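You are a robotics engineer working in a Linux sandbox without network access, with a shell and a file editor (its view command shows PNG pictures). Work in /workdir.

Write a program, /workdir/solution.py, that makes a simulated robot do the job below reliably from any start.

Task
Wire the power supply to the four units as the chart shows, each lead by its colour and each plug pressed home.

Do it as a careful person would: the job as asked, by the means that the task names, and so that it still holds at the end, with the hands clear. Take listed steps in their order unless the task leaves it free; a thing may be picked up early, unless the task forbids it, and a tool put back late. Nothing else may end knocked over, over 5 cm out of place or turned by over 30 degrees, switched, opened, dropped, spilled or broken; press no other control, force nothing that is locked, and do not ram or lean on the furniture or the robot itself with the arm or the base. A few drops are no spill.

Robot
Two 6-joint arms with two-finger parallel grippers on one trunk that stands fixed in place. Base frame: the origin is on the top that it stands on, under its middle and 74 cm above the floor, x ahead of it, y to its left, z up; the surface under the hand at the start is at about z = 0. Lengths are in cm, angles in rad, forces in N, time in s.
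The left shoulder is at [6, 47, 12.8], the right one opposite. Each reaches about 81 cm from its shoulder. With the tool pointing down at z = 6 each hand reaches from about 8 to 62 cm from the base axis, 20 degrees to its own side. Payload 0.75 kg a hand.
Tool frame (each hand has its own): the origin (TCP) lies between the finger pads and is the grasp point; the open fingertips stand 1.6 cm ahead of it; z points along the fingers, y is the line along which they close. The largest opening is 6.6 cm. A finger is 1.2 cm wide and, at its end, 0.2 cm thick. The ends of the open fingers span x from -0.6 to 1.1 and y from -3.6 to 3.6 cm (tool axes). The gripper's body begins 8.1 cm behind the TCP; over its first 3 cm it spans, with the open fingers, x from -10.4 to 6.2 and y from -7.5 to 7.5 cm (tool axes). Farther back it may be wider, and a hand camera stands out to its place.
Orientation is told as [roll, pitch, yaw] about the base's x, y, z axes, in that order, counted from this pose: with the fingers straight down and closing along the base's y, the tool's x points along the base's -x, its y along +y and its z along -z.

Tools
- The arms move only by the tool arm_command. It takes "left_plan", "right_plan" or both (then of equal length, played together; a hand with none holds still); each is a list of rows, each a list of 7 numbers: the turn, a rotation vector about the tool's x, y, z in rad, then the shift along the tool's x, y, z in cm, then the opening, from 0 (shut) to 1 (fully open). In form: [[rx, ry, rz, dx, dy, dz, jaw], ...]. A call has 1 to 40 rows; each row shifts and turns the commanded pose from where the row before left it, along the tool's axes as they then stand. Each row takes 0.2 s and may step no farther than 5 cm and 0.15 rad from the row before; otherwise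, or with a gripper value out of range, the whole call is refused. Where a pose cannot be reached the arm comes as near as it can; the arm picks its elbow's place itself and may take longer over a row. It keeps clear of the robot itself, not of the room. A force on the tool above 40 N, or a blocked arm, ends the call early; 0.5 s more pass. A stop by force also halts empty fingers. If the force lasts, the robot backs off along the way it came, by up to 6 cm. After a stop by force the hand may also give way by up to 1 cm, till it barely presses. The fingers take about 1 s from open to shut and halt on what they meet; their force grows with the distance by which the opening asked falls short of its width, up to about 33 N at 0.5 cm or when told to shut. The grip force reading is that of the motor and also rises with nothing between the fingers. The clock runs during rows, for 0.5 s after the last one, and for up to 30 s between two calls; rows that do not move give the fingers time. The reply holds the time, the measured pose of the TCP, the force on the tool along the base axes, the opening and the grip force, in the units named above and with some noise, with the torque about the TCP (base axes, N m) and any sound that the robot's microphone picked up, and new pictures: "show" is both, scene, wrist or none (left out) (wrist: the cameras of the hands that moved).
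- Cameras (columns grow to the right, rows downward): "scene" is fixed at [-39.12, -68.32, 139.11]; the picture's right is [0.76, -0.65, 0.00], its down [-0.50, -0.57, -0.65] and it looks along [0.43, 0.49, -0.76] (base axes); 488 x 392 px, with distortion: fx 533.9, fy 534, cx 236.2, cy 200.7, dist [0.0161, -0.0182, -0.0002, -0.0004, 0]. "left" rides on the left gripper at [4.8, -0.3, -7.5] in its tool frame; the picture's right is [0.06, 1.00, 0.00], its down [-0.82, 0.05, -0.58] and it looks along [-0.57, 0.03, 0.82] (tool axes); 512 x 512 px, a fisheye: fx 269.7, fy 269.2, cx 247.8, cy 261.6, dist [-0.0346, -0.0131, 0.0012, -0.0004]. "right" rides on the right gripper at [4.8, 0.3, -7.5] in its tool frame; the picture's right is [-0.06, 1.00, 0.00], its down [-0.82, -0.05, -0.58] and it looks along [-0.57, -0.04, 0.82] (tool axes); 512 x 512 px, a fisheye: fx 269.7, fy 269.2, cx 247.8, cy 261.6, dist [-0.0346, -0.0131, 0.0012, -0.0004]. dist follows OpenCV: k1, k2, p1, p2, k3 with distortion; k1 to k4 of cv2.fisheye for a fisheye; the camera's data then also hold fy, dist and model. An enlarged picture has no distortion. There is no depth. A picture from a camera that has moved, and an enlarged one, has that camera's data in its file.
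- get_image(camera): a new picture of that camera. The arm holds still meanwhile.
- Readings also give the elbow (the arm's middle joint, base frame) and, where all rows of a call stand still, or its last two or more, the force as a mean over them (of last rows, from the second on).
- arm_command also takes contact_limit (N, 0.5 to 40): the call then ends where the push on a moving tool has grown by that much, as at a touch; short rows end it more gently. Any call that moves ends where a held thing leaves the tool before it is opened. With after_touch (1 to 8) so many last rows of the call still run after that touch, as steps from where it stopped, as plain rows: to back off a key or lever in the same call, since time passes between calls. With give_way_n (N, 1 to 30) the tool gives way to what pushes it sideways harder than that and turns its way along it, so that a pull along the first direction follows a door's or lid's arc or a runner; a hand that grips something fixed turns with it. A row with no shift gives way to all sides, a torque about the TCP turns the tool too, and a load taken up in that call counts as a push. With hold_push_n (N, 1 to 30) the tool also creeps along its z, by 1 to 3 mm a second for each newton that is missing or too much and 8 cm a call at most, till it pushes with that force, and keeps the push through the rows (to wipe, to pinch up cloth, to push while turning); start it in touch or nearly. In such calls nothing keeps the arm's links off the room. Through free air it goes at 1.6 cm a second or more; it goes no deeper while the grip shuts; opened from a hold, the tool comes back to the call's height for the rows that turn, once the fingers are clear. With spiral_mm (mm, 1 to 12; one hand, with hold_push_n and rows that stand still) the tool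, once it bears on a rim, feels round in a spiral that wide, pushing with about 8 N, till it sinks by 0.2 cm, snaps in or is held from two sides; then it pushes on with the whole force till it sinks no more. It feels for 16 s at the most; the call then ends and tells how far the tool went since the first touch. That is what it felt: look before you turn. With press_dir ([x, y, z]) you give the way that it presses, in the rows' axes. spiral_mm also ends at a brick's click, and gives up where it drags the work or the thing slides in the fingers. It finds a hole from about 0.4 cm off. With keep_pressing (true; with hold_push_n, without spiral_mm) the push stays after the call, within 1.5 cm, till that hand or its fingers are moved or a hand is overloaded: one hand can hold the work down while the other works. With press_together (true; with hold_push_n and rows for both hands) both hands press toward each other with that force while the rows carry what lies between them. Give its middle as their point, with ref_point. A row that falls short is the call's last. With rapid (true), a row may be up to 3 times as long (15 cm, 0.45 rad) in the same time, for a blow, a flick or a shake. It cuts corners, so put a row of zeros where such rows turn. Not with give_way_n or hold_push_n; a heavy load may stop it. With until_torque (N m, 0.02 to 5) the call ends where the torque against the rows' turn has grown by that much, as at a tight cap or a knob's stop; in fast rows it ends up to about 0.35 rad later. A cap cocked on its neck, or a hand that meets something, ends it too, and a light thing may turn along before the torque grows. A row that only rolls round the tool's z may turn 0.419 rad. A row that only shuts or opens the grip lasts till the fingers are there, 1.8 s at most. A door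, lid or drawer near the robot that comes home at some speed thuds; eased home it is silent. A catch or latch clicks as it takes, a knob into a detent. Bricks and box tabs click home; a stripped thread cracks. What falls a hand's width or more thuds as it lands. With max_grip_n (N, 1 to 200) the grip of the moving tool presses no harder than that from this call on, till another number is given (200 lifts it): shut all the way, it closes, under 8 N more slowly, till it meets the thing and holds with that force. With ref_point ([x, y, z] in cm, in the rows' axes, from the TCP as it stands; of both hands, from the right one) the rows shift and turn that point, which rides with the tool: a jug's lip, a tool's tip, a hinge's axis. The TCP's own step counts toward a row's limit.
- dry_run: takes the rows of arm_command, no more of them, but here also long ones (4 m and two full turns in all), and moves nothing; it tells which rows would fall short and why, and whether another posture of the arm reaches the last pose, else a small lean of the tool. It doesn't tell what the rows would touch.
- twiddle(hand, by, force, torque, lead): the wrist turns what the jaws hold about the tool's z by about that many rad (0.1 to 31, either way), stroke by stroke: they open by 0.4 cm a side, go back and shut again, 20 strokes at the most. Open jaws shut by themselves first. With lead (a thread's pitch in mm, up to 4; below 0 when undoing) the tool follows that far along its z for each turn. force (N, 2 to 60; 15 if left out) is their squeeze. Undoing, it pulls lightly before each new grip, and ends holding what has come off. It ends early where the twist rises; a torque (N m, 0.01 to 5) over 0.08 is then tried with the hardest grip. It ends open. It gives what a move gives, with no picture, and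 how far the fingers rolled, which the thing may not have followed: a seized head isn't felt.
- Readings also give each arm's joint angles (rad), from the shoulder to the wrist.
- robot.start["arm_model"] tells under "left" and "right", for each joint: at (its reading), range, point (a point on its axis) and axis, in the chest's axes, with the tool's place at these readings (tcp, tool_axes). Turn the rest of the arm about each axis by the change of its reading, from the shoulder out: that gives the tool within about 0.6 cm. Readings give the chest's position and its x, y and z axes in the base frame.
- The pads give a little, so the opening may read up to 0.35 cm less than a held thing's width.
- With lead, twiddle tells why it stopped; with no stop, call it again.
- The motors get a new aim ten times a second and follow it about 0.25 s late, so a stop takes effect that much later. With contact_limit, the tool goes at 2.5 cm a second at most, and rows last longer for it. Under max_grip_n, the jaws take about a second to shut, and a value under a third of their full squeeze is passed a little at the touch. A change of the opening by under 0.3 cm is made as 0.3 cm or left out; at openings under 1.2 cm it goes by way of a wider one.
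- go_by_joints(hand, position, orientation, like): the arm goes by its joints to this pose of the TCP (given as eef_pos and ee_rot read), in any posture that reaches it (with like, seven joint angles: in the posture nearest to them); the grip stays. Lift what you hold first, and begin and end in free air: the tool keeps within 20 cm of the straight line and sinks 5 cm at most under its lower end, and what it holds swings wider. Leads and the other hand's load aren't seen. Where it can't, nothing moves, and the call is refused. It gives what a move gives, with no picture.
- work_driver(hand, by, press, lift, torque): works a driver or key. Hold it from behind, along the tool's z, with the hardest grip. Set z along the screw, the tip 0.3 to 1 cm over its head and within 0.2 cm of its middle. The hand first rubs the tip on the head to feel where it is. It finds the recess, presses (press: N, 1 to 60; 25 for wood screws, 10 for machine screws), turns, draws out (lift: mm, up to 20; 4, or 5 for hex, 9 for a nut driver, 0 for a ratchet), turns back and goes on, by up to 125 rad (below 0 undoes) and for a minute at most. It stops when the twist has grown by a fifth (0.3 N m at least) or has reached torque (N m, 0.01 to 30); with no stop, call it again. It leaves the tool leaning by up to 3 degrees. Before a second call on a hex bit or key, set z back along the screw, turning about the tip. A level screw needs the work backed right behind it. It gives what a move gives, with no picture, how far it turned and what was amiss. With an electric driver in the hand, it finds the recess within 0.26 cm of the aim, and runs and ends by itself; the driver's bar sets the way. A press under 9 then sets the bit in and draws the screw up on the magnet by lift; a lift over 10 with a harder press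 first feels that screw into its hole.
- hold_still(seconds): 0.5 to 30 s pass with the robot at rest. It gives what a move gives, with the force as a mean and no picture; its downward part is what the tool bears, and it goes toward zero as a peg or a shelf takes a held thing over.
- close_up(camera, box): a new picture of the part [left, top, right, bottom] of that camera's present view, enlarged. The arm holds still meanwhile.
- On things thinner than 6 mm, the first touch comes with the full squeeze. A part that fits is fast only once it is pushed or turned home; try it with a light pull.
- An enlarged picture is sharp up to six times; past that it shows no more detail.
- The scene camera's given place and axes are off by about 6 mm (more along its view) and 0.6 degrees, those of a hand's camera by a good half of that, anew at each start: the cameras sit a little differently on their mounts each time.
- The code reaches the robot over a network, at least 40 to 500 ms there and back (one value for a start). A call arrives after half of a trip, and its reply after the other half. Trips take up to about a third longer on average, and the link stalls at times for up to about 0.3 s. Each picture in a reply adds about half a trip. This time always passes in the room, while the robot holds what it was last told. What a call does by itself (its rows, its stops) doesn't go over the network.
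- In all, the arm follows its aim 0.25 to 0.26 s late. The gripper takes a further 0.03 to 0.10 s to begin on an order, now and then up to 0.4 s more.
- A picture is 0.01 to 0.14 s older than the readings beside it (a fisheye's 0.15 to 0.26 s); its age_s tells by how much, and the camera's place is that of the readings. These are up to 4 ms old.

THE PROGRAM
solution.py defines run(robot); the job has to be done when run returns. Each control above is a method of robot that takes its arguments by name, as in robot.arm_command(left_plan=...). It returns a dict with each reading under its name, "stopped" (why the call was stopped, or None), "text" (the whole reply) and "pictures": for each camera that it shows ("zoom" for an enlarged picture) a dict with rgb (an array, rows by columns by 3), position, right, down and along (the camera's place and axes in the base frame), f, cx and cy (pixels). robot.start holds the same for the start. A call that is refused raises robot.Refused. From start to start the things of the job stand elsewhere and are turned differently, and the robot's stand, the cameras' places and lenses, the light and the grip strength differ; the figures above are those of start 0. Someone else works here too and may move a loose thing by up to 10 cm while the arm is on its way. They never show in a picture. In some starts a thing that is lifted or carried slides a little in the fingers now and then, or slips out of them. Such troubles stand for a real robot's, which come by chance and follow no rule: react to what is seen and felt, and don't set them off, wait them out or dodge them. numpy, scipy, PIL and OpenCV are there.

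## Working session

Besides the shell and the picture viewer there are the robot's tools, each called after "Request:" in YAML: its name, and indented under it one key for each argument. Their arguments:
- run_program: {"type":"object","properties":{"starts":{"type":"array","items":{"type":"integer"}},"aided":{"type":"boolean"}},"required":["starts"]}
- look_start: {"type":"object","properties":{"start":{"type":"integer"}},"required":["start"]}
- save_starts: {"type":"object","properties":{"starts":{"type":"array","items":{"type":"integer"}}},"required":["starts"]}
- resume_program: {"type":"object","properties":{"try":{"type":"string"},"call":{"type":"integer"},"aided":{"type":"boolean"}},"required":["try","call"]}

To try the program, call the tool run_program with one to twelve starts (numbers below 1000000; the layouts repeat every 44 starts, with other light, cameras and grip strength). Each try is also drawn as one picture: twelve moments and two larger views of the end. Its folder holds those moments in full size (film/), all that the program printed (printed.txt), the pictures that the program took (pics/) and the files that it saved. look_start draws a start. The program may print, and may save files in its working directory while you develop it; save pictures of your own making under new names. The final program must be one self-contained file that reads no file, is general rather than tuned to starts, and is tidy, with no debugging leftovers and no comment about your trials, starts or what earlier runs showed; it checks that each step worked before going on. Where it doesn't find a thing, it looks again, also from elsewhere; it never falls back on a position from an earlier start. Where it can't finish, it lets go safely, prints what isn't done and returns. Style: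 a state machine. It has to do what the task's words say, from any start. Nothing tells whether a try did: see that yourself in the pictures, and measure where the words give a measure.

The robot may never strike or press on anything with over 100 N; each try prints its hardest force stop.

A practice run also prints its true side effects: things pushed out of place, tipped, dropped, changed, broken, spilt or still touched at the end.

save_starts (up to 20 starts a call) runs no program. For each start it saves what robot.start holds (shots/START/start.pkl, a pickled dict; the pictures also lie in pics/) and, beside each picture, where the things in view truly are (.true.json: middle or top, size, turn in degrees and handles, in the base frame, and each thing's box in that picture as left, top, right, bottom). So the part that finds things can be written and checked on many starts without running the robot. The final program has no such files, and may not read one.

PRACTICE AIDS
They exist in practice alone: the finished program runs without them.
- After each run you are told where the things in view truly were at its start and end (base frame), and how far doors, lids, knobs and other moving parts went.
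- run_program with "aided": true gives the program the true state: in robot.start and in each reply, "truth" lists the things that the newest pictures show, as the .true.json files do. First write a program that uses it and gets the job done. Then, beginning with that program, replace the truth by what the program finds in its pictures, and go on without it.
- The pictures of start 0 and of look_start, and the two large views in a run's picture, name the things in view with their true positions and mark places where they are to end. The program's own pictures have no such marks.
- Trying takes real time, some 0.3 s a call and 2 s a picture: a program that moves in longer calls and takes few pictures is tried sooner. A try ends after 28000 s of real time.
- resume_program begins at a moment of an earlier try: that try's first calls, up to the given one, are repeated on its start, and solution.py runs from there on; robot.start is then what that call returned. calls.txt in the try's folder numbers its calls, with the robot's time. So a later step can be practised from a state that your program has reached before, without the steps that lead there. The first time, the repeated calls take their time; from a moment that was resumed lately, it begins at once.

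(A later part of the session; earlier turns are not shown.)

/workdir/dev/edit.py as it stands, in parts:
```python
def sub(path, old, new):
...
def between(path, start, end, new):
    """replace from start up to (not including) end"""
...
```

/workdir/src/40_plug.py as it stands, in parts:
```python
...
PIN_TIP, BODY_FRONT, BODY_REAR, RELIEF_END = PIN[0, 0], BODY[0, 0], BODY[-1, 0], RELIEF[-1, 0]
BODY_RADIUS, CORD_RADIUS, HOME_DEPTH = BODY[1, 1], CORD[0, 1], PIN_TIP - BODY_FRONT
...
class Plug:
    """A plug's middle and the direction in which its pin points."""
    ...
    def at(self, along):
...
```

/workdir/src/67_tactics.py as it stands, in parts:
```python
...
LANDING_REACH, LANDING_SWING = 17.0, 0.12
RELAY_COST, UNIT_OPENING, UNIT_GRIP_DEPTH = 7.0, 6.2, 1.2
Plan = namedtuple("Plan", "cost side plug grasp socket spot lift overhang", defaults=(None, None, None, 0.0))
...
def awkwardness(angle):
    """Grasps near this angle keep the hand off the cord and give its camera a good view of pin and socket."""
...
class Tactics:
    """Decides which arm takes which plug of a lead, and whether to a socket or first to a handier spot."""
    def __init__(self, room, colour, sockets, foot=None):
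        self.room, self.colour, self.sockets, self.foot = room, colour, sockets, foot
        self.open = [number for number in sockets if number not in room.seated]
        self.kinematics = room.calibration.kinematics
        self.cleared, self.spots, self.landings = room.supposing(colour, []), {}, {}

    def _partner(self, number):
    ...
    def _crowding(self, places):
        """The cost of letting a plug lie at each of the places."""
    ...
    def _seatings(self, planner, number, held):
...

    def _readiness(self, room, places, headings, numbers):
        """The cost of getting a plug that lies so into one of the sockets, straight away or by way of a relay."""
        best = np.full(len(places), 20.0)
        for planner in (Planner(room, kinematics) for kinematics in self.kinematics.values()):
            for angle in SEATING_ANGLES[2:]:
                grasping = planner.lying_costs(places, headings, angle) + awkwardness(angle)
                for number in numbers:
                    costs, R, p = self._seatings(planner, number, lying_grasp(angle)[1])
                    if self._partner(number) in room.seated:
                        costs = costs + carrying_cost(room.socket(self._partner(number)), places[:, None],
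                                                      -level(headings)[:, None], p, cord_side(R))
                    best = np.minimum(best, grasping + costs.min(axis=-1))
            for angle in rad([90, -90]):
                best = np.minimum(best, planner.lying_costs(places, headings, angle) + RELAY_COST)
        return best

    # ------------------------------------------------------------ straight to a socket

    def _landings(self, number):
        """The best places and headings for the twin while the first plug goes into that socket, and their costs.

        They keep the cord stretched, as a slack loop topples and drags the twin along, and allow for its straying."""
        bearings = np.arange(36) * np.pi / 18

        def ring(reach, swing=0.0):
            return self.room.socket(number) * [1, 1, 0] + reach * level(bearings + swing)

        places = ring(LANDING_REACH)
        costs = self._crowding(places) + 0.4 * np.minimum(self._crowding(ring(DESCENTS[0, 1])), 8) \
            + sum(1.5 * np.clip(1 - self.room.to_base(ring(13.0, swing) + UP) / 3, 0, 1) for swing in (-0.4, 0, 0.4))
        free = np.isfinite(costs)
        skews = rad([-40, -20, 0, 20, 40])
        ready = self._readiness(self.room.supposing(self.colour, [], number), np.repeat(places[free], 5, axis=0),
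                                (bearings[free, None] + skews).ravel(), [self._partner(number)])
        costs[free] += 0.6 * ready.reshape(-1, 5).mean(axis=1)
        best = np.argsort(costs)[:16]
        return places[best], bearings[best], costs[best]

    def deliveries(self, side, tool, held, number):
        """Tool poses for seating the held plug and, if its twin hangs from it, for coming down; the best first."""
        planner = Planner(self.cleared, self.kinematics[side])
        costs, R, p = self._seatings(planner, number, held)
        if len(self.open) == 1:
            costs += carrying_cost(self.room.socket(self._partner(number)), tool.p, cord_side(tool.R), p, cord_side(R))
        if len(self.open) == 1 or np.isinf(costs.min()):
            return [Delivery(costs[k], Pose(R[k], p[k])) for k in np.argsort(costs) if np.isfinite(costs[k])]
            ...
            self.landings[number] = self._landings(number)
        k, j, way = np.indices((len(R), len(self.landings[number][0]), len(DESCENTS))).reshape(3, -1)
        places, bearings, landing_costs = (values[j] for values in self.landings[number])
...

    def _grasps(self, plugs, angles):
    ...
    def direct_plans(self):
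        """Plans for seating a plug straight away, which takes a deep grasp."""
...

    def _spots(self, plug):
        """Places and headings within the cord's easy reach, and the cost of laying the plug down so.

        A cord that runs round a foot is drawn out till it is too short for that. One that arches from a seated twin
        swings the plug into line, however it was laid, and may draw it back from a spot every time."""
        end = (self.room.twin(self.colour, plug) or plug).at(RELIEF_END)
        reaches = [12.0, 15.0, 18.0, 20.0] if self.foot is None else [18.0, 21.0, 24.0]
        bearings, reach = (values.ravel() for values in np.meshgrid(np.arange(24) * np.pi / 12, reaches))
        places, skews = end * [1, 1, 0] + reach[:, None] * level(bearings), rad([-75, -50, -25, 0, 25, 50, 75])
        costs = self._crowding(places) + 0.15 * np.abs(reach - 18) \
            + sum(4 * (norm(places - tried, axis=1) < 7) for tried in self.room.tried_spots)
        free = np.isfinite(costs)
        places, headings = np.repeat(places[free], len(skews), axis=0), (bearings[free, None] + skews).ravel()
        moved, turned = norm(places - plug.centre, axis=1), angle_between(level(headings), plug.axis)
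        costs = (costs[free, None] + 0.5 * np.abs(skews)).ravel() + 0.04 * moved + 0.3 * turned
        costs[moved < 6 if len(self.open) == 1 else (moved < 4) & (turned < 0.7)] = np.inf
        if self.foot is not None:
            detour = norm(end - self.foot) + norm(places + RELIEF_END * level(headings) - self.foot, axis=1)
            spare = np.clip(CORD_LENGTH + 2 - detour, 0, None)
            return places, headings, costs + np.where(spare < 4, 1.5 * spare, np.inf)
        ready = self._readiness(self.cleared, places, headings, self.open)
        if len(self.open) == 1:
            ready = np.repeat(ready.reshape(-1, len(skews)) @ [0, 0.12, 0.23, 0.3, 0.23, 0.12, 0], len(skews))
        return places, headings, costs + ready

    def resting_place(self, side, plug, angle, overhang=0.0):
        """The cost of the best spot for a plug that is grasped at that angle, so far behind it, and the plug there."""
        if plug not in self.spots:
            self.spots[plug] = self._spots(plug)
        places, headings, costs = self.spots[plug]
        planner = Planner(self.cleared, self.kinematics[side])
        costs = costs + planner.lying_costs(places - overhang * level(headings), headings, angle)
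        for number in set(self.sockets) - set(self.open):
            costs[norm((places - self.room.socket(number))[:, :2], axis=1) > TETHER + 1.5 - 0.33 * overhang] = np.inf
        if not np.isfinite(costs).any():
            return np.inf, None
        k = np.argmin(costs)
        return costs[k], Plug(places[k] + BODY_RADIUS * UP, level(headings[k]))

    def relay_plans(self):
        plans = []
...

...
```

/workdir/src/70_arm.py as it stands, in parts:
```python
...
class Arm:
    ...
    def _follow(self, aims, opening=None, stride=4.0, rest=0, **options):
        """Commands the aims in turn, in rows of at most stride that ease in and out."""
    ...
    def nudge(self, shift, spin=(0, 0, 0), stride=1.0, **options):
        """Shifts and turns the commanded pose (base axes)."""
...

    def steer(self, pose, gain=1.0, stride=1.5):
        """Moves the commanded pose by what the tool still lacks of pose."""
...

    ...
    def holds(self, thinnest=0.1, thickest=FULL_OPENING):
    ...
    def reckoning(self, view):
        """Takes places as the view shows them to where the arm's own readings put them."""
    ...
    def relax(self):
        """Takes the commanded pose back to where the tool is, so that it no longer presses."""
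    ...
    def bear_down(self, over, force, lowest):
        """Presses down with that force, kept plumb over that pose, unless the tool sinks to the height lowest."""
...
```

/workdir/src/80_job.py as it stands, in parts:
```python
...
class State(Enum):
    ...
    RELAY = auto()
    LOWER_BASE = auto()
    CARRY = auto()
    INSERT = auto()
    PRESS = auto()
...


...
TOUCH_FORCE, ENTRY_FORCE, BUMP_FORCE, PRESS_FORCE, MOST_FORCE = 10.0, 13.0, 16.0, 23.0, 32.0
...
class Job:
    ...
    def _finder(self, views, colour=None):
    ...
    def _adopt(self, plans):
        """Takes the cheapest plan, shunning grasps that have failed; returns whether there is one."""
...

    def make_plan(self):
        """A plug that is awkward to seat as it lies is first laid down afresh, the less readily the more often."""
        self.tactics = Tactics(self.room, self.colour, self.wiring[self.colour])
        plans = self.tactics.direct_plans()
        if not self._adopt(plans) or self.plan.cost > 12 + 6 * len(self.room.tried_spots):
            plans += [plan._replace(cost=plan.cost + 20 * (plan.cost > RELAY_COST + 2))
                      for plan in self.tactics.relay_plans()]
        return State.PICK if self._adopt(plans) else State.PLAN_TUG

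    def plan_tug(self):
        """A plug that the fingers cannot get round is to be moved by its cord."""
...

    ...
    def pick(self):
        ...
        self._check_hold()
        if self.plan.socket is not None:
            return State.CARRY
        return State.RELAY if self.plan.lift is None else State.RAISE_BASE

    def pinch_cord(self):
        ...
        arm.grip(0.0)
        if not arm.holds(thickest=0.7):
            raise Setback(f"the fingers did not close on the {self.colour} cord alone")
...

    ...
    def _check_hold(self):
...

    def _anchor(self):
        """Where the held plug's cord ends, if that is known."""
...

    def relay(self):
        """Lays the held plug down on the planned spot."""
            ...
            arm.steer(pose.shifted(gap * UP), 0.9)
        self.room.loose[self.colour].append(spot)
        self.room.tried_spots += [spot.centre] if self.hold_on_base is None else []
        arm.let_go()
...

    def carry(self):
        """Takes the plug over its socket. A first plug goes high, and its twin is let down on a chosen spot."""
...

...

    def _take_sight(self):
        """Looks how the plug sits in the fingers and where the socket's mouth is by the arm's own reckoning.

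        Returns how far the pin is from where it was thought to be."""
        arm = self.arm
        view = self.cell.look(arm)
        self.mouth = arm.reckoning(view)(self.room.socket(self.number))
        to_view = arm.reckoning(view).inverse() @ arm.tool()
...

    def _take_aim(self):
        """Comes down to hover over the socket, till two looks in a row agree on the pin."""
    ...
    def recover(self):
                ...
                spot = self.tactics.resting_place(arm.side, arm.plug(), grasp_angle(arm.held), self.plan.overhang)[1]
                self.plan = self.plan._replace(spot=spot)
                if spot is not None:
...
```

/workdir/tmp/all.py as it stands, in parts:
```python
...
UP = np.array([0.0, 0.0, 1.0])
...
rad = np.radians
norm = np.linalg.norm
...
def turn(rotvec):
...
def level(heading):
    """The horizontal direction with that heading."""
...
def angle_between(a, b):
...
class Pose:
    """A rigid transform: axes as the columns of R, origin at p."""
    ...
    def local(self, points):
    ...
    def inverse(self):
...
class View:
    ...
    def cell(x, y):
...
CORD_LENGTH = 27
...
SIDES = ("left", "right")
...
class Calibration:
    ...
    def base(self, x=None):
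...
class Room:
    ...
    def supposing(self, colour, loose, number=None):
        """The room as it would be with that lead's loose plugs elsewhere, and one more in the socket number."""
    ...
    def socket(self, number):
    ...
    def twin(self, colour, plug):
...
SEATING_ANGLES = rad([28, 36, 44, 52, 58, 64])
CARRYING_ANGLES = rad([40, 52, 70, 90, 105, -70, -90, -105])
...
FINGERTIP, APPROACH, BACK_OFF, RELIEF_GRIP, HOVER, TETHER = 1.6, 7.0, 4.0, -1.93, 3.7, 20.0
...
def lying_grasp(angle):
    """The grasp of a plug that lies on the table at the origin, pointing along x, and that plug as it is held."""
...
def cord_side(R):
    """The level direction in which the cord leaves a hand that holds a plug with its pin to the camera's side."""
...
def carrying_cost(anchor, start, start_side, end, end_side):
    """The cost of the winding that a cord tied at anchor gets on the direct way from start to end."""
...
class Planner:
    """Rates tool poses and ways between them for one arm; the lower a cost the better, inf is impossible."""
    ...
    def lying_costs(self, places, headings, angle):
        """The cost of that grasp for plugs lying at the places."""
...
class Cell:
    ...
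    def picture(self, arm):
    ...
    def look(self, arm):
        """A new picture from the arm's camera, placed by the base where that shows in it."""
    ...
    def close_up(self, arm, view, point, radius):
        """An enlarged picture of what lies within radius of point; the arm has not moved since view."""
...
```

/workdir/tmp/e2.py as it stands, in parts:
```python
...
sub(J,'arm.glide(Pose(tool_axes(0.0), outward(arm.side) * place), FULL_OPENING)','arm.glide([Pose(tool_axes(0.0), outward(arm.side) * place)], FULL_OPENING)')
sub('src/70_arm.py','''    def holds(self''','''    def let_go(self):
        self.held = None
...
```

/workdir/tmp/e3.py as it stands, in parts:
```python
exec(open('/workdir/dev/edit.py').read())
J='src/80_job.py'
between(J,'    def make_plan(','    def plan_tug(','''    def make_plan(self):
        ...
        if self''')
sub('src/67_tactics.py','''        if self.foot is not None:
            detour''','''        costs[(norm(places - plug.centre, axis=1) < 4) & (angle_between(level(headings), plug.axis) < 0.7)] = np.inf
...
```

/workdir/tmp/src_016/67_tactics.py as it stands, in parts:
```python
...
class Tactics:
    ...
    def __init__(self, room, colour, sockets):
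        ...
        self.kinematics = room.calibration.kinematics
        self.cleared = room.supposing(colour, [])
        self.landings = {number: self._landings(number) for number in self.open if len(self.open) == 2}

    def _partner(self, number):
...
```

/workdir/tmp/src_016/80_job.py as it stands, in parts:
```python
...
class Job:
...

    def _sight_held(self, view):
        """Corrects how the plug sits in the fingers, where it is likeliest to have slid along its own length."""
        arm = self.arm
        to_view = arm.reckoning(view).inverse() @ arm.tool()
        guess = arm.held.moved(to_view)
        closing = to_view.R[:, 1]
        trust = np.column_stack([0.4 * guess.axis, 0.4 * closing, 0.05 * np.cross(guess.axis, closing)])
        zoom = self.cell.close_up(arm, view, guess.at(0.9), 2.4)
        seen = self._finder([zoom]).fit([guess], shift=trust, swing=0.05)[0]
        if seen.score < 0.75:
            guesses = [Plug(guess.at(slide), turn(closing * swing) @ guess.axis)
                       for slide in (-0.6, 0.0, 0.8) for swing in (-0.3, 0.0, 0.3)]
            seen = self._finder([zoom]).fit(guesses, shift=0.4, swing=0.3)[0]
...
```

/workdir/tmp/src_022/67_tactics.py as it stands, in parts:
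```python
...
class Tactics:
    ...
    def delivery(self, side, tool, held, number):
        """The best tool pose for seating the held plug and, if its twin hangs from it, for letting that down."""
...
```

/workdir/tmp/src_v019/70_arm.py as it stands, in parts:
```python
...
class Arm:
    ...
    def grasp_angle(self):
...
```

```bash
cd /workdir && cp -r src tmp/src_038 && python - <<'EOF'
exec(open('dev/edit.py').read())
between('src/67_tactics.py','    def _readiness(','    # ------------------------------------------------------------ straight to a socket','''    def _onward_costs(self, room, side, places, headings, angle):
        """The cost of seating a plug that lies at each of the places, once it is grasped at that angle."""
        grasp, held = lying_grasp(angle)
        numbers = [number for number in self.sockets if number not in room.seated]
        if len(numbers) == 2:
            if (side, angle) not in self.delivery_costs:
                costs = [delivery.cost for number in numbers for delivery in self.deliveries(side, grasp, held, number)]
                self.delivery_costs[side, angle] = min(costs, default=np.inf)
            return np.full(len(places), self.delivery_costs[side, angle] + awkwardness(angle))
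        costs, R, p = self._seatings(Planner(room, self.kinematics[side]), numbers[0], held)
        winding = carrying_cost(room.socket(self._partner(numbers[0])), places[:, None], -level(headings)[:, None],
                                p, cord_side(R))
        return (costs + winding).min(axis=-1) + awkwardness(angle)

    def _readiness(self, room, places, headings):
        """The cost of getting a plug that lies so into a socket, straight away or by way of a relay."""
        direct, carrying, cheapest = np.inf, 13.0, 20.0
        for side in SIDES:
            planner = Planner(room, self.kinematics[side])
            for angle in SEATING_ANGLES[2:]:
                onward = self._onward_costs(room, side, places, headings, angle)
                direct = np.minimum(direct, planner.lying_costs(places, headings, angle) + onward)
                cheapest = onward.min(initial=cheapest)
            for angle in rad([90, -90]):
                carrying = np.minimum(carrying, planner.lying_costs(places, headings, angle))
        return np.minimum(direct, carrying + 2 * RELAY_COST + cheapest)

''')
sub('src/67_tactics.py','RELAY_COST, UNIT_OPENING, UNIT_GRIP_DEPTH = 7.0, 6.2, 1.2','RELAY_COST, PIVOT_ANGLE, UNIT_OPENING, UNIT_GRIP_DEPTH = 3.0, rad(50), 6.2, 1.2')
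sub('src/67_tactics.py','''        self.cleared, self.spots, self.landings = room.supposing(colour, []), {}, {}
''','''        self.cleared = room.supposing(colour, [])
        self.spots, self.landings, self.delivery_costs = {}, {}, {}
''')
sub('src/67_tactics.py','''                                (bearings[free, None] + skews).ravel(), [self._partner(number)])''','''                                (bearings[free, None] + skews).ravel())''')
sub('src/67_tactics.py','''        """Tool poses for seating the held plug and, if its twin hangs from it, for coming down; the best first."""
''','''        """Tool poses for seating the held plug and, if its twin hangs from it, for coming down; the best first.

        A cord that leaves the supply toward the chart comes to lean on it, and keeps the twin in that corner."""
''')
sub('src/67_tactics.py','''        k, j, way = np.indices(''','''        costs += 7 * (number == self.sockets[0]) * (cord_side(R) @ self.room.calibration.base().R[:, 1] > 0)
        k, j, way = np.indices(''')
between('src/67_tactics.py','    def _spots(','    def relay_plans(','''    def _spots(self, plug):
        """Places and headings within the cord's easy reach, and the costs of laying the plug down so and of going on.

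        A cord that runs round a foot is drawn out till it is too short for that. One that arches from a seated twin
        swings the plug into line, however it was laid, and may draw it back from a spot every time."""
        if plug in self.spots:
            return self.spots[plug]
        end = (self.room.twin(self.colour, plug) or plug).at(RELIEF_END)
        reaches = [12.0, 15.0, 18.0, 20.0] if self.foot is None else [18.0, 21.0, 24.0]
        bearings, reach = (values.ravel() for values in np.meshgrid(np.arange(24) * np.pi / 12, reaches))
        places, skews = end * [1, 1, 0] + reach[:, None] * level(bearings), rad([-75, -50, -25, 0, 25, 50, 75])
        costs = self._crowding(places) + 0.15 * np.abs(reach - 18) \\
            + sum(4 * (norm(places - tried, axis=1) < 7) for tried in self.room.tried_spots)
        free = np.isfinite(costs)
        places, headings = np.repeat(places[free], len(skews), axis=0), (bearings[free, None] + skews).ravel()
        moved, turned = norm(places - plug.centre, axis=1), angle_between(level(headings), plug.axis)
        costs = (costs[free, None] + 0.5 * np.abs(skews)).ravel() + 0.04 * moved + 0.3 * turned
        if self.foot is not None:
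            detour = norm(end - self.foot) + norm(places + RELIEF_END * level(headings) - self.foot, axis=1)
            spare = np.clip(CORD_LENGTH + 2 - detour, 0, None)
            sequel = np.where(spare < 4, 1.5 * spare, np.inf)
        else:
            sequel = self._readiness(self.cleared, places, headings)
        if len(self.open) == 1:
            sequel = np.repeat(sequel.reshape(-1, len(skews)) @ [0, 0.12, 0.23, 0.3, 0.23, 0.12, 0], len(skews))
        sequel[moved < 6 if len(self.open) == 1 else (moved < 4) & (turned < 0.7)] = np.inf
        toll = RELAY_COST * (2 * len(self.room.tried_spots) + (3 if len(self.open) == 1 else 0.3))
        self.spots[plug] = places, headings, costs, sequel + toll
        return self.spots[plug]

    def resting_place(self, side, plug, angle, overhang=0.0, pivoting=False):
        """The cost of the best spot for a plug that is grasped at that angle, so far behind it, and the plug there."""
        places, headings, costs, sequel = self._spots(plug)
        planner = Planner(self.cleared, self.kinematics[side])
        if pivoting:
            sequel = self._onward_costs(self.cleared, side, places, headings, PIVOT_ANGLE) + RELAY_COST \\
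                + planner.lying_costs(places, headings, SEATING_ANGLES[1])
        costs = costs + sequel + planner.lying_costs(places - overhang * level(headings), headings, angle)
        for number in set(self.sockets) - set(self.open):
            costs[norm((places - self.room.socket(number))[:, :2], axis=1) > TETHER + 1.5 - 0.33 * overhang] = np.inf
        if not np.isfinite(costs).any():
            return np.inf, None
        k = np.argmin(costs)
        return costs[k], Plug(places[k] + BODY_RADIUS * UP, level(headings[k]))

    def pivoting_plans(self):
        """Plans for a second plug that is turned in the fingers, against the table, and then seated."""
        plans, plugs = [], self.room.loose[self.colour] if len(self.open) == 1 else []
        for side, plug, grasp in self._grasps(plugs, CARRYING_ANGLES[CARRYING_ANGLES > SEATING_ANGLES[-1]]):
            cost, spot = self.resting_place(side, plug, grasp.angle, pivoting=True)
            plans += [] if spot is None else [Plan(grasp.cost + cost, side, plug, grasp, self.open[0], spot)]
        return plans

''')
between('src/80_job.py','    def make_plan(','    def plan_tug(','''    def make_plan(self):
        """A plug that is awkward to seat as it lies is first taken to a better spot."""
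        self.tactics = Tactics(self.room, self.colour, self.wiring[self.colour])
        plans = self.tactics.direct_plans()
        if not self._adopt(plans) or self.plan.cost > 3 * RELAY_COST:
            plans += self.tactics.pivoting_plans() + self.tactics.relay_plans()
        return State.PICK if self._adopt(plans) else State.PLAN_TUG

''')
sub('src/80_job.py','''        if self.plan.socket is not None:
            return State.CARRY
''','''        if self.plan.spot is None:
            return State.CARRY
''')
sub('src/80_job.py','''        self.room.loose[self.colour].append(spot)
''','''        if self.plan.socket is not None:
            return State.PIVOT
        self.room.loose[self.colour].append(spot)
''')
sub('src/80_job.py','''self.plan = self.plan._replace(spot=spot)''','''self.plan = self.plan._replace(socket=None, spot=spot)''')
sub('src/80_job.py','''    LOWER_BASE = auto()
''','''    LOWER_BASE = auto()
    PIVOT = auto()
''')
sub('src/80_job.py','''    def carry(self):''','''    def pivot(self):
        """Leans the hand back while the table keeps the plug level, so that its cord has no chance to draw it off."""
        arm = self.arm
        for _ in range(3):
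            self._sight_held(self.cell.picture(arm))
            tool, excess = arm.tool(), grasp_angle(arm.held) - PIVOT_ANGLE
            excess = min(excess, angle_between(tool.R[:, 2], -cord_side(tool.R)) - SEATING_ANGLES[1])
            if excess < rad(5):
                break
            arm.bear_down(tool, TOUCH_FORCE, tool.p[2] - 1.0)
            arm.swing(-excess * tool.R[:, 1], arm.plug().centre)
            self._check_hold()
        arm.relax()
        arm.nudge(4.0 * UP, stride=2.0)
        self._check_hold()
        return State.CARRY

    def carry(self):''')
between('src/80_job.py','    def _take_sight(','    def _take_aim(','''    def _take_sight(self):
        """Looks where the socket's mouth is by the arm's own reckoning, and at the held plug."""
        view = self.cell.look(self.arm)
        self.mouth = self.arm.reckoning(view)(self.room.socket(self.number))
        return self._sight_held(view)

''')
sub('src/80_job.py','''    def _anchor(self):''','''    def _sight_held(self, view):
        """Finds how the plug sits in the fingers; returns how far the pin is from where it was thought to be."""
        arm = self.arm
        to_view = arm.reckoning(view).inverse() @ arm.tool()
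        guess = arm.held.moved(to_view)
        seen = self._finder([self.cell.close_up(arm, view, guess.at(0.2), 2.8)]).held(guess, to_view)
        if seen is None:
            return np.inf
        arm.held = seen.moved(to_view.inverse())
        return norm(seen.tip - guess.tip)

    def _anchor(self):''')
sub('src/70_arm.py','''    def steer(self''','''    def swing(self, spin, point):
        """Turns the hand about that point of the held plug, which stays as it lies and slides between the pads."""
        plug, turns = self.plug(), [turn(share * spin) for share in (0.25, 0.5, 0.75, 1.0)]
        hinge = self.aim(self.tool().local(point))
        self._follow([Pose(R, hinge - R @ hinge) @ self.aim for R in turns], stride=0.5)
        self.held = Plug(self.held.centre, plug.axis @ self.tool().R)

    def steer(self''')
sub('src/80_job.py','''        if not arm.holds(thickest=0.7):''','''        if not arm.holds(thickest=0.7 if overhang < 5 else 0.32):''')
EOF
grep -h -A12 "== pinch_cord" runs/*/say.txt | grep "grip 0.0" | awk '{print $4}' | tr '\n' ' '; grep -n "def held" -A22 src/40_plug.py; cat dev/trace.py | cut -c1-220; tail -1 runs/038_start63/say.txt;  tail -1 runs/038_start55/say.txt; tail -1 runs/038_start48/say.txt
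```

```text
0.19 0.19 0.25 0.19 0.15 0.2 0.22 0.24 0.27 0.22 0.16 0.28 0.21 0.23 0.17 0.26 0.22 0.0 0.21 0.2 0.26 0.21 0.17 0.0 0.0 0.23 0.36 200:    def held(self, guess, tool):
201-        """The plug between the fingers of the tool, where it may have slid or swung; None if it does not show."""
202-        seen = self.fit(Guesses([guess], 0.5, 0.1))
203-        if seen.score < 0.78:
204-            slid = [Plug(guess.at(slide), turn(swing * tool.R[:, 1]) @ guess.axis)
205-                    for slide in (-0.8, 0.0, 0.8) for swing in (-0.6, -0.3, 0.0, 0.3, 0.6)]
206-            seen = self.fit(Guesses(slid, 0.4, 0.3))
207-        off_pads = norm(seen.at(np.linspace(RELIEF_END, BODY_FRONT, 12)) - tool(1.1 * UP), axis=1).min()
208-        return self.sharpen(seen) if seen.score > 0.78 and off_pads < 1.2 else None
209-
210-    def rated(self, plug):
211-        """The plug, scored 1 where its silhouette and the patches agree in full and 0 or less where they do not."""
212-        u, v = across(plug.axis)
213-        angles = np.linspace(0, 2 * np.pi, 16, endpoint=False)[:, None]
214-        circle = np.cos(angles) * u + np.sin(angles) * v
215-        grid = np.stack(np.meshgrid(*[np.linspace(-3.2, 3.2, 65)] * 2), axis=-1)
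216-        errors, weights = [], []
217-        for view in self.views:
218-            sight = plug.centre - view.pose.p
219-            plane = np.array(across(unit(sight)))
220-            shape = np.zeros(grid.shape[:2], np.uint8)
221-            for part in (BODY, RELIEF, CORD):
222-                rays = np.concatenate([plug.at(along) + radius * circle for along, radius in part]) - view.pose.p


# dev tracing
STOP = dict(seated=99, state=None, calls=10**9)
class Halt(BaseException): pass
def _wrap(cls, name, after=None, before=None):
    f = getattr(cls, name)
    def g(self, *a, **k):
        if before: before(self, *a, **k)
        r = f(self, *a, **k)
        if after: after(self, r, *a, **k)
        return r
    setattr(cls, name, g)
def P(pl): return f'{pl.centre} ax{pl.axis} s{pl.score:.2f}'
def tr(job, colour=None):
    c = colour or job.colour
    return 'TRUE ' + ' '.join(f"{t['centre']} y{t['yaw']:.0f} t{t['tilt']}" for t in job.cell.robot.things(f'{c} plug')) if job.cell.robot.truth else ''
def snapshot(job, name):
    robot = job.cell.robot; reply = job.cell.reply
    job.cell.robot = None; job.cell.reply = {k: v for k, v in reply.items() if k != 'pictures'}
    keep = dict(calls=len(LOG) + OFFSET[0], state=name, x=job.calibration.x.copy(), cov=job.calibration.cov.copy(), wiring=job.wiring, colour=job.colour,
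                chart=None if job.room.chart is None else (job.room.chart.R, job.room.chart.p), seated=dict(job.room.seated),
                loose={c: [(p.centre, p.axis, p.score) for p in v] for c, v in job.room.loose.items()}, hints=copy.deepcopy(job.hints), unchecked=list(job.unchecked), unhooked=set(job.unhooked), confirmed=set(job.confirm
                aims={s: (a.aim.R, a.aim.p, a.aim_is_sure, a.jaw) for s, a in job.cell.arms.items()})
    job.cell.robot, job.cell.reply = robot, reply
    SNAPS.append(keep)
SNAPS = []; OFFSET = [0]; T0 = _time.time()
def _state(name):
    def before(job):
        say(f"== {name} {job.colour} t={job.cell.reply['t']:.0f} wall={_time.time()-T0:.0f}")
        if name == 'choose_lead': snapshot(job, name)
        if name == STOP['state'] or name == 'choose_lead' and len(job.confirmed) >= STOP['seated'] or len(LOG) > STOP['calls']: raise Halt
    f = getattr(Job, name)
    def g(job):
        before(job)
        try: return f(job)
        except Exception as e:
            say('!! SETBACK', name, e, extra(job.cell.reply)); raise
    setattr(Job, name, g)
for _s in State: _state(_s.name.lower())
_wrap(Job, 'calibrate', lambda j, r: say('cal', np.degrees(j.calibration.x[:6]), j.calibration.x[6:9], np.degrees(j.calibration.x[12:18]), j.calibration.x[18:21], j.calibration.x[24:], [round(j.calibration.doubt(s), 2) f
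_wrap(Job, 'read_chart', lambda j, r: say('chart', j.room.chart.p, j.wiring))
_wrap(Cell, 'look', lambda c, v, arm: say('look', arm.side, 'marks', v.marks, 'tool', arm.tool().p, 'resid', (arm.reckoning(v)(c.room.socket(5)) - c.room.socket(5))))
_wrap(Job, '_note_plugs', lambda j, r, views: [say('  note', c, [P(p) for p in j.room.loose[c]], len(r[c]), tr(j, c)) for c in HUES if j.room.loose[c] or c == j.colour])
def show_plan(j, r):
    p = j.plan
    if r in (State.PICK, State.PINCH_CORD): say('plan', p.side, round(np.degrees(p.grasp.angle)), f'cost {p.cost:.1f}', j.colour, p.plug.centre, p.spot.centre if p.socket is None else SOCKET_NAMES[p.socket], f'overhang {
for _n in ('make_plan', 'plan_tug', 'check_cord'): _wrap(Job, _n, show_plan)
_wrap(CordTracer, 'trace', lambda t, r, *a: say('  traced', ''.join(map(str, r[1])), 'under', np.all(np.abs(t.base.local(r[0])) < BLOCKS[1, 1], axis=-1).sum(), 'foot', max(round(cv2.pointPolygonTest(r[0][:, None, :2].ast
def peek(j, label):
    if j.cell.robot.truth:
        j.cell.robot.get_image(camera='scene'); say('  ', label, [(t['centre'], t['yaw'], t['tilt']) for t in j.cell.robot.things('machine base')], tr(j))
_wrap(Job, 'raise_base', lambda j, r: (say('  raised', j.arm.other.tool().p - j.hold_on_base.p, j.cell.reply[j.arm.other.side + '_contact_force'], j.arm.other.opening()), peek(j, 'base up')), lambda j: peek(j, 'base befo
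_wrap(Job, 'lower_base', lambda j, r: peek(j, 'base down'))
_wrap(Job, '_sight_loose', lambda j, r, *a, **k: say('  loose', P(r), 'inhand', j.arm.tool().local(r.centre), 'F', j.arm.push(), tr(j)))
_wrap(Job, 'pick', lambda j, r: say('  picked', j.arm.opening(), P(j.arm.held)))
_wrap(Job, '_take_sight', lambda j, r: say('  held', P(j.arm.held), f'change {r:.2f}', 'world', P(j.arm.plug()), 'tip', j.arm.plug().tip - j.mouth, tr(j)))
_wrap(Job, '_sight_seated', lambda j, r, v: say('  seated', SOCKET_NAMES[j.number], r and f'{P(r)} gap {r.at(BODY_FRONT)[2] - TOP:.2f}', f'dist {norm(v.pose.p - j.room.socket(j.number)):.0f}', tr(j)))
_wrap(Job, 'carry', lambda j, r: j.room.loose[j.colour] and (say('  landing', j.room.loose[j.colour][0].centre, 'cs', round(np.degrees(heading_of(cord_side(j.seat.R)))), 'bearing', round(np.degrees(heading_of(j.room.loos
CUR = {}
_wrap(Job, '_peck', lambda j, r, s: (say(f'  pecked {s[2] - r:.2f}'), CUR.clear()), lambda j, s: CUR.update(socket=s))
_wrap(Job, 'press', lambda j, r: CUR.clear(), lambda j: CUR.update(socket=j.mouth))
_wrap(Job, 'recover', None, lambda j: CUR.clear())
_wrap(Arm, 'bear_down', None, lambda a, o, f, l: say('   bear', f, o.p))
_wrap(Arm, 'nudge', lambda a, r, sh, *x, **k: CUR and say('    nudge', np.array(sh, float), 'tip', a.plug().tip - CUR['socket'], 'F', np.array(a.cell.reply[a.side + '_contact_force']), a.opening()))
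_wrap(Arm, 'relax', lambda a, r: say('    relax', extra(a.cell.reply), a.tool().p, np.array(a.cell.reply[a.side + '_contact_force'])))
_wrap(Arm, 'feel', lambda a, r, sh: say('    feel' if r else '    snag', sh, a.tool().p, np.array(a.cell.reply[a.side + '_contact_force'])))
_wrap(Cell, 'call', lambda c, r, *a, **k: 'heard' in r and say('    HEARD', r['heard']))
_wrap(Arm, 'grip', lambda a, r, o: say('    grip', o, a.opening(), a.tool().p))

def restore(robot, folder, calls):
    first, _ = pickle.load(open(f'/workdir/runs/{folder}/log.pkl', 'rb'))
    snap = [s for s in pickle.load(open(f'/workdir/runs/{folder}/snaps.pkl', 'rb')) if s['calls'] == calls][0]
    first['pictures'] = {c: dict(p, rgb=cv2.imdecode(p['rgb'], 1)) for c, p in first['pictures'].items()}
    robot.first = robot._pack(first); robot.start = first; job = Job(robot); OFFSET[0] = calls
    job.cell.reply = robot.hold_still(seconds=.5)
    job.calibration.x, job.calibration.cov, job.wiring, job.hints = snap['x'], snap['cov'], snap['wiring'], snap['hints']
    job.room.chart = Pose(*snap['chart']); job.room.seated.update(snap['seated'])
    for c, v in snap['loose'].items(): job.room.loose[c] = [Plug(*p) for p in v]
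    for s, (R, p, sure, jaw) in snap['aims'].items():
        a = job.cell.arms[s]; a.aim, a.aim_is_sure, a.jaw = Pose(R, p), sure, jaw
    job.arm = job.cell.arms[snap['side']]; job.base_found = job.surveyed = True; job.calibrated = set(SIDES)
    job.unchecked, job.confirmed = snap.get('unchecked', []), snap.get('confirmed', set())
    job.unhooked = snap.get('unhooked', set())
    job.find_base = lambda: State.CHOOSE_LEAD
    return job
RESUME = None
def run(robot):
    robot = Logged(robot)
    try: (restore(robot, *RESUME) if RESUME else Job(robot)).run()
    except Halt: pass
    except Exception:
        import traceback; say(traceback.format_exc()); raise
    finally:
        robot.save(); pickle.dump(SNAPS, open('snaps.pkl', 'wb')); say('snaps', [(s['calls'], len(s['seated'])) for s in SNAPS], f'wall {_time.time()-T0:.0f}')
[1009] snaps [(28, 0), (38, 0), (137, 1), (183, 2), (210, 2), (234, 2), (271, 3), (306, 4), (342, 5), (377, 6), (399, 6), (439, 7), (460, 7), (485, 7), (519, 7), (543, 7), (564, 7), (590, 7), (620, 7), (630, 7), (691, 7), (739, 7), (792, 7), (850, 7), (911, 7), (946, 7)] wall 4357
[641] snaps [(28, 0), (68, 1), (112, 2), (151, 3), (186, 4), (230, 5), (264, 6), (285, 6), (313, 6), (352, 7), (376, 7), (401, 7), (422, 7), (456, 7), (466, 7), (476, 7), (486, 7), (496, 7), (506, 7), (516, 7), (526, 7), (536, 7), (546, 7), (556, 7), (566, 7), (576, 7), (596, 7), (606, 7), (616, 7), (626, 7), (636, 7), (640, 7)] wall 2780
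[573] snaps [(28, 0), (38, 0), (76, 1), (121, 2), (159, 3), (179, 3), (215, 4), (240, 4), (277, 5), (321, 6), (352, 6), (390, 7), (437, 8), (469, 8), (501, 8), (533, 8), (566, 8), (568, 8), (572, 8)] wall 2741
```

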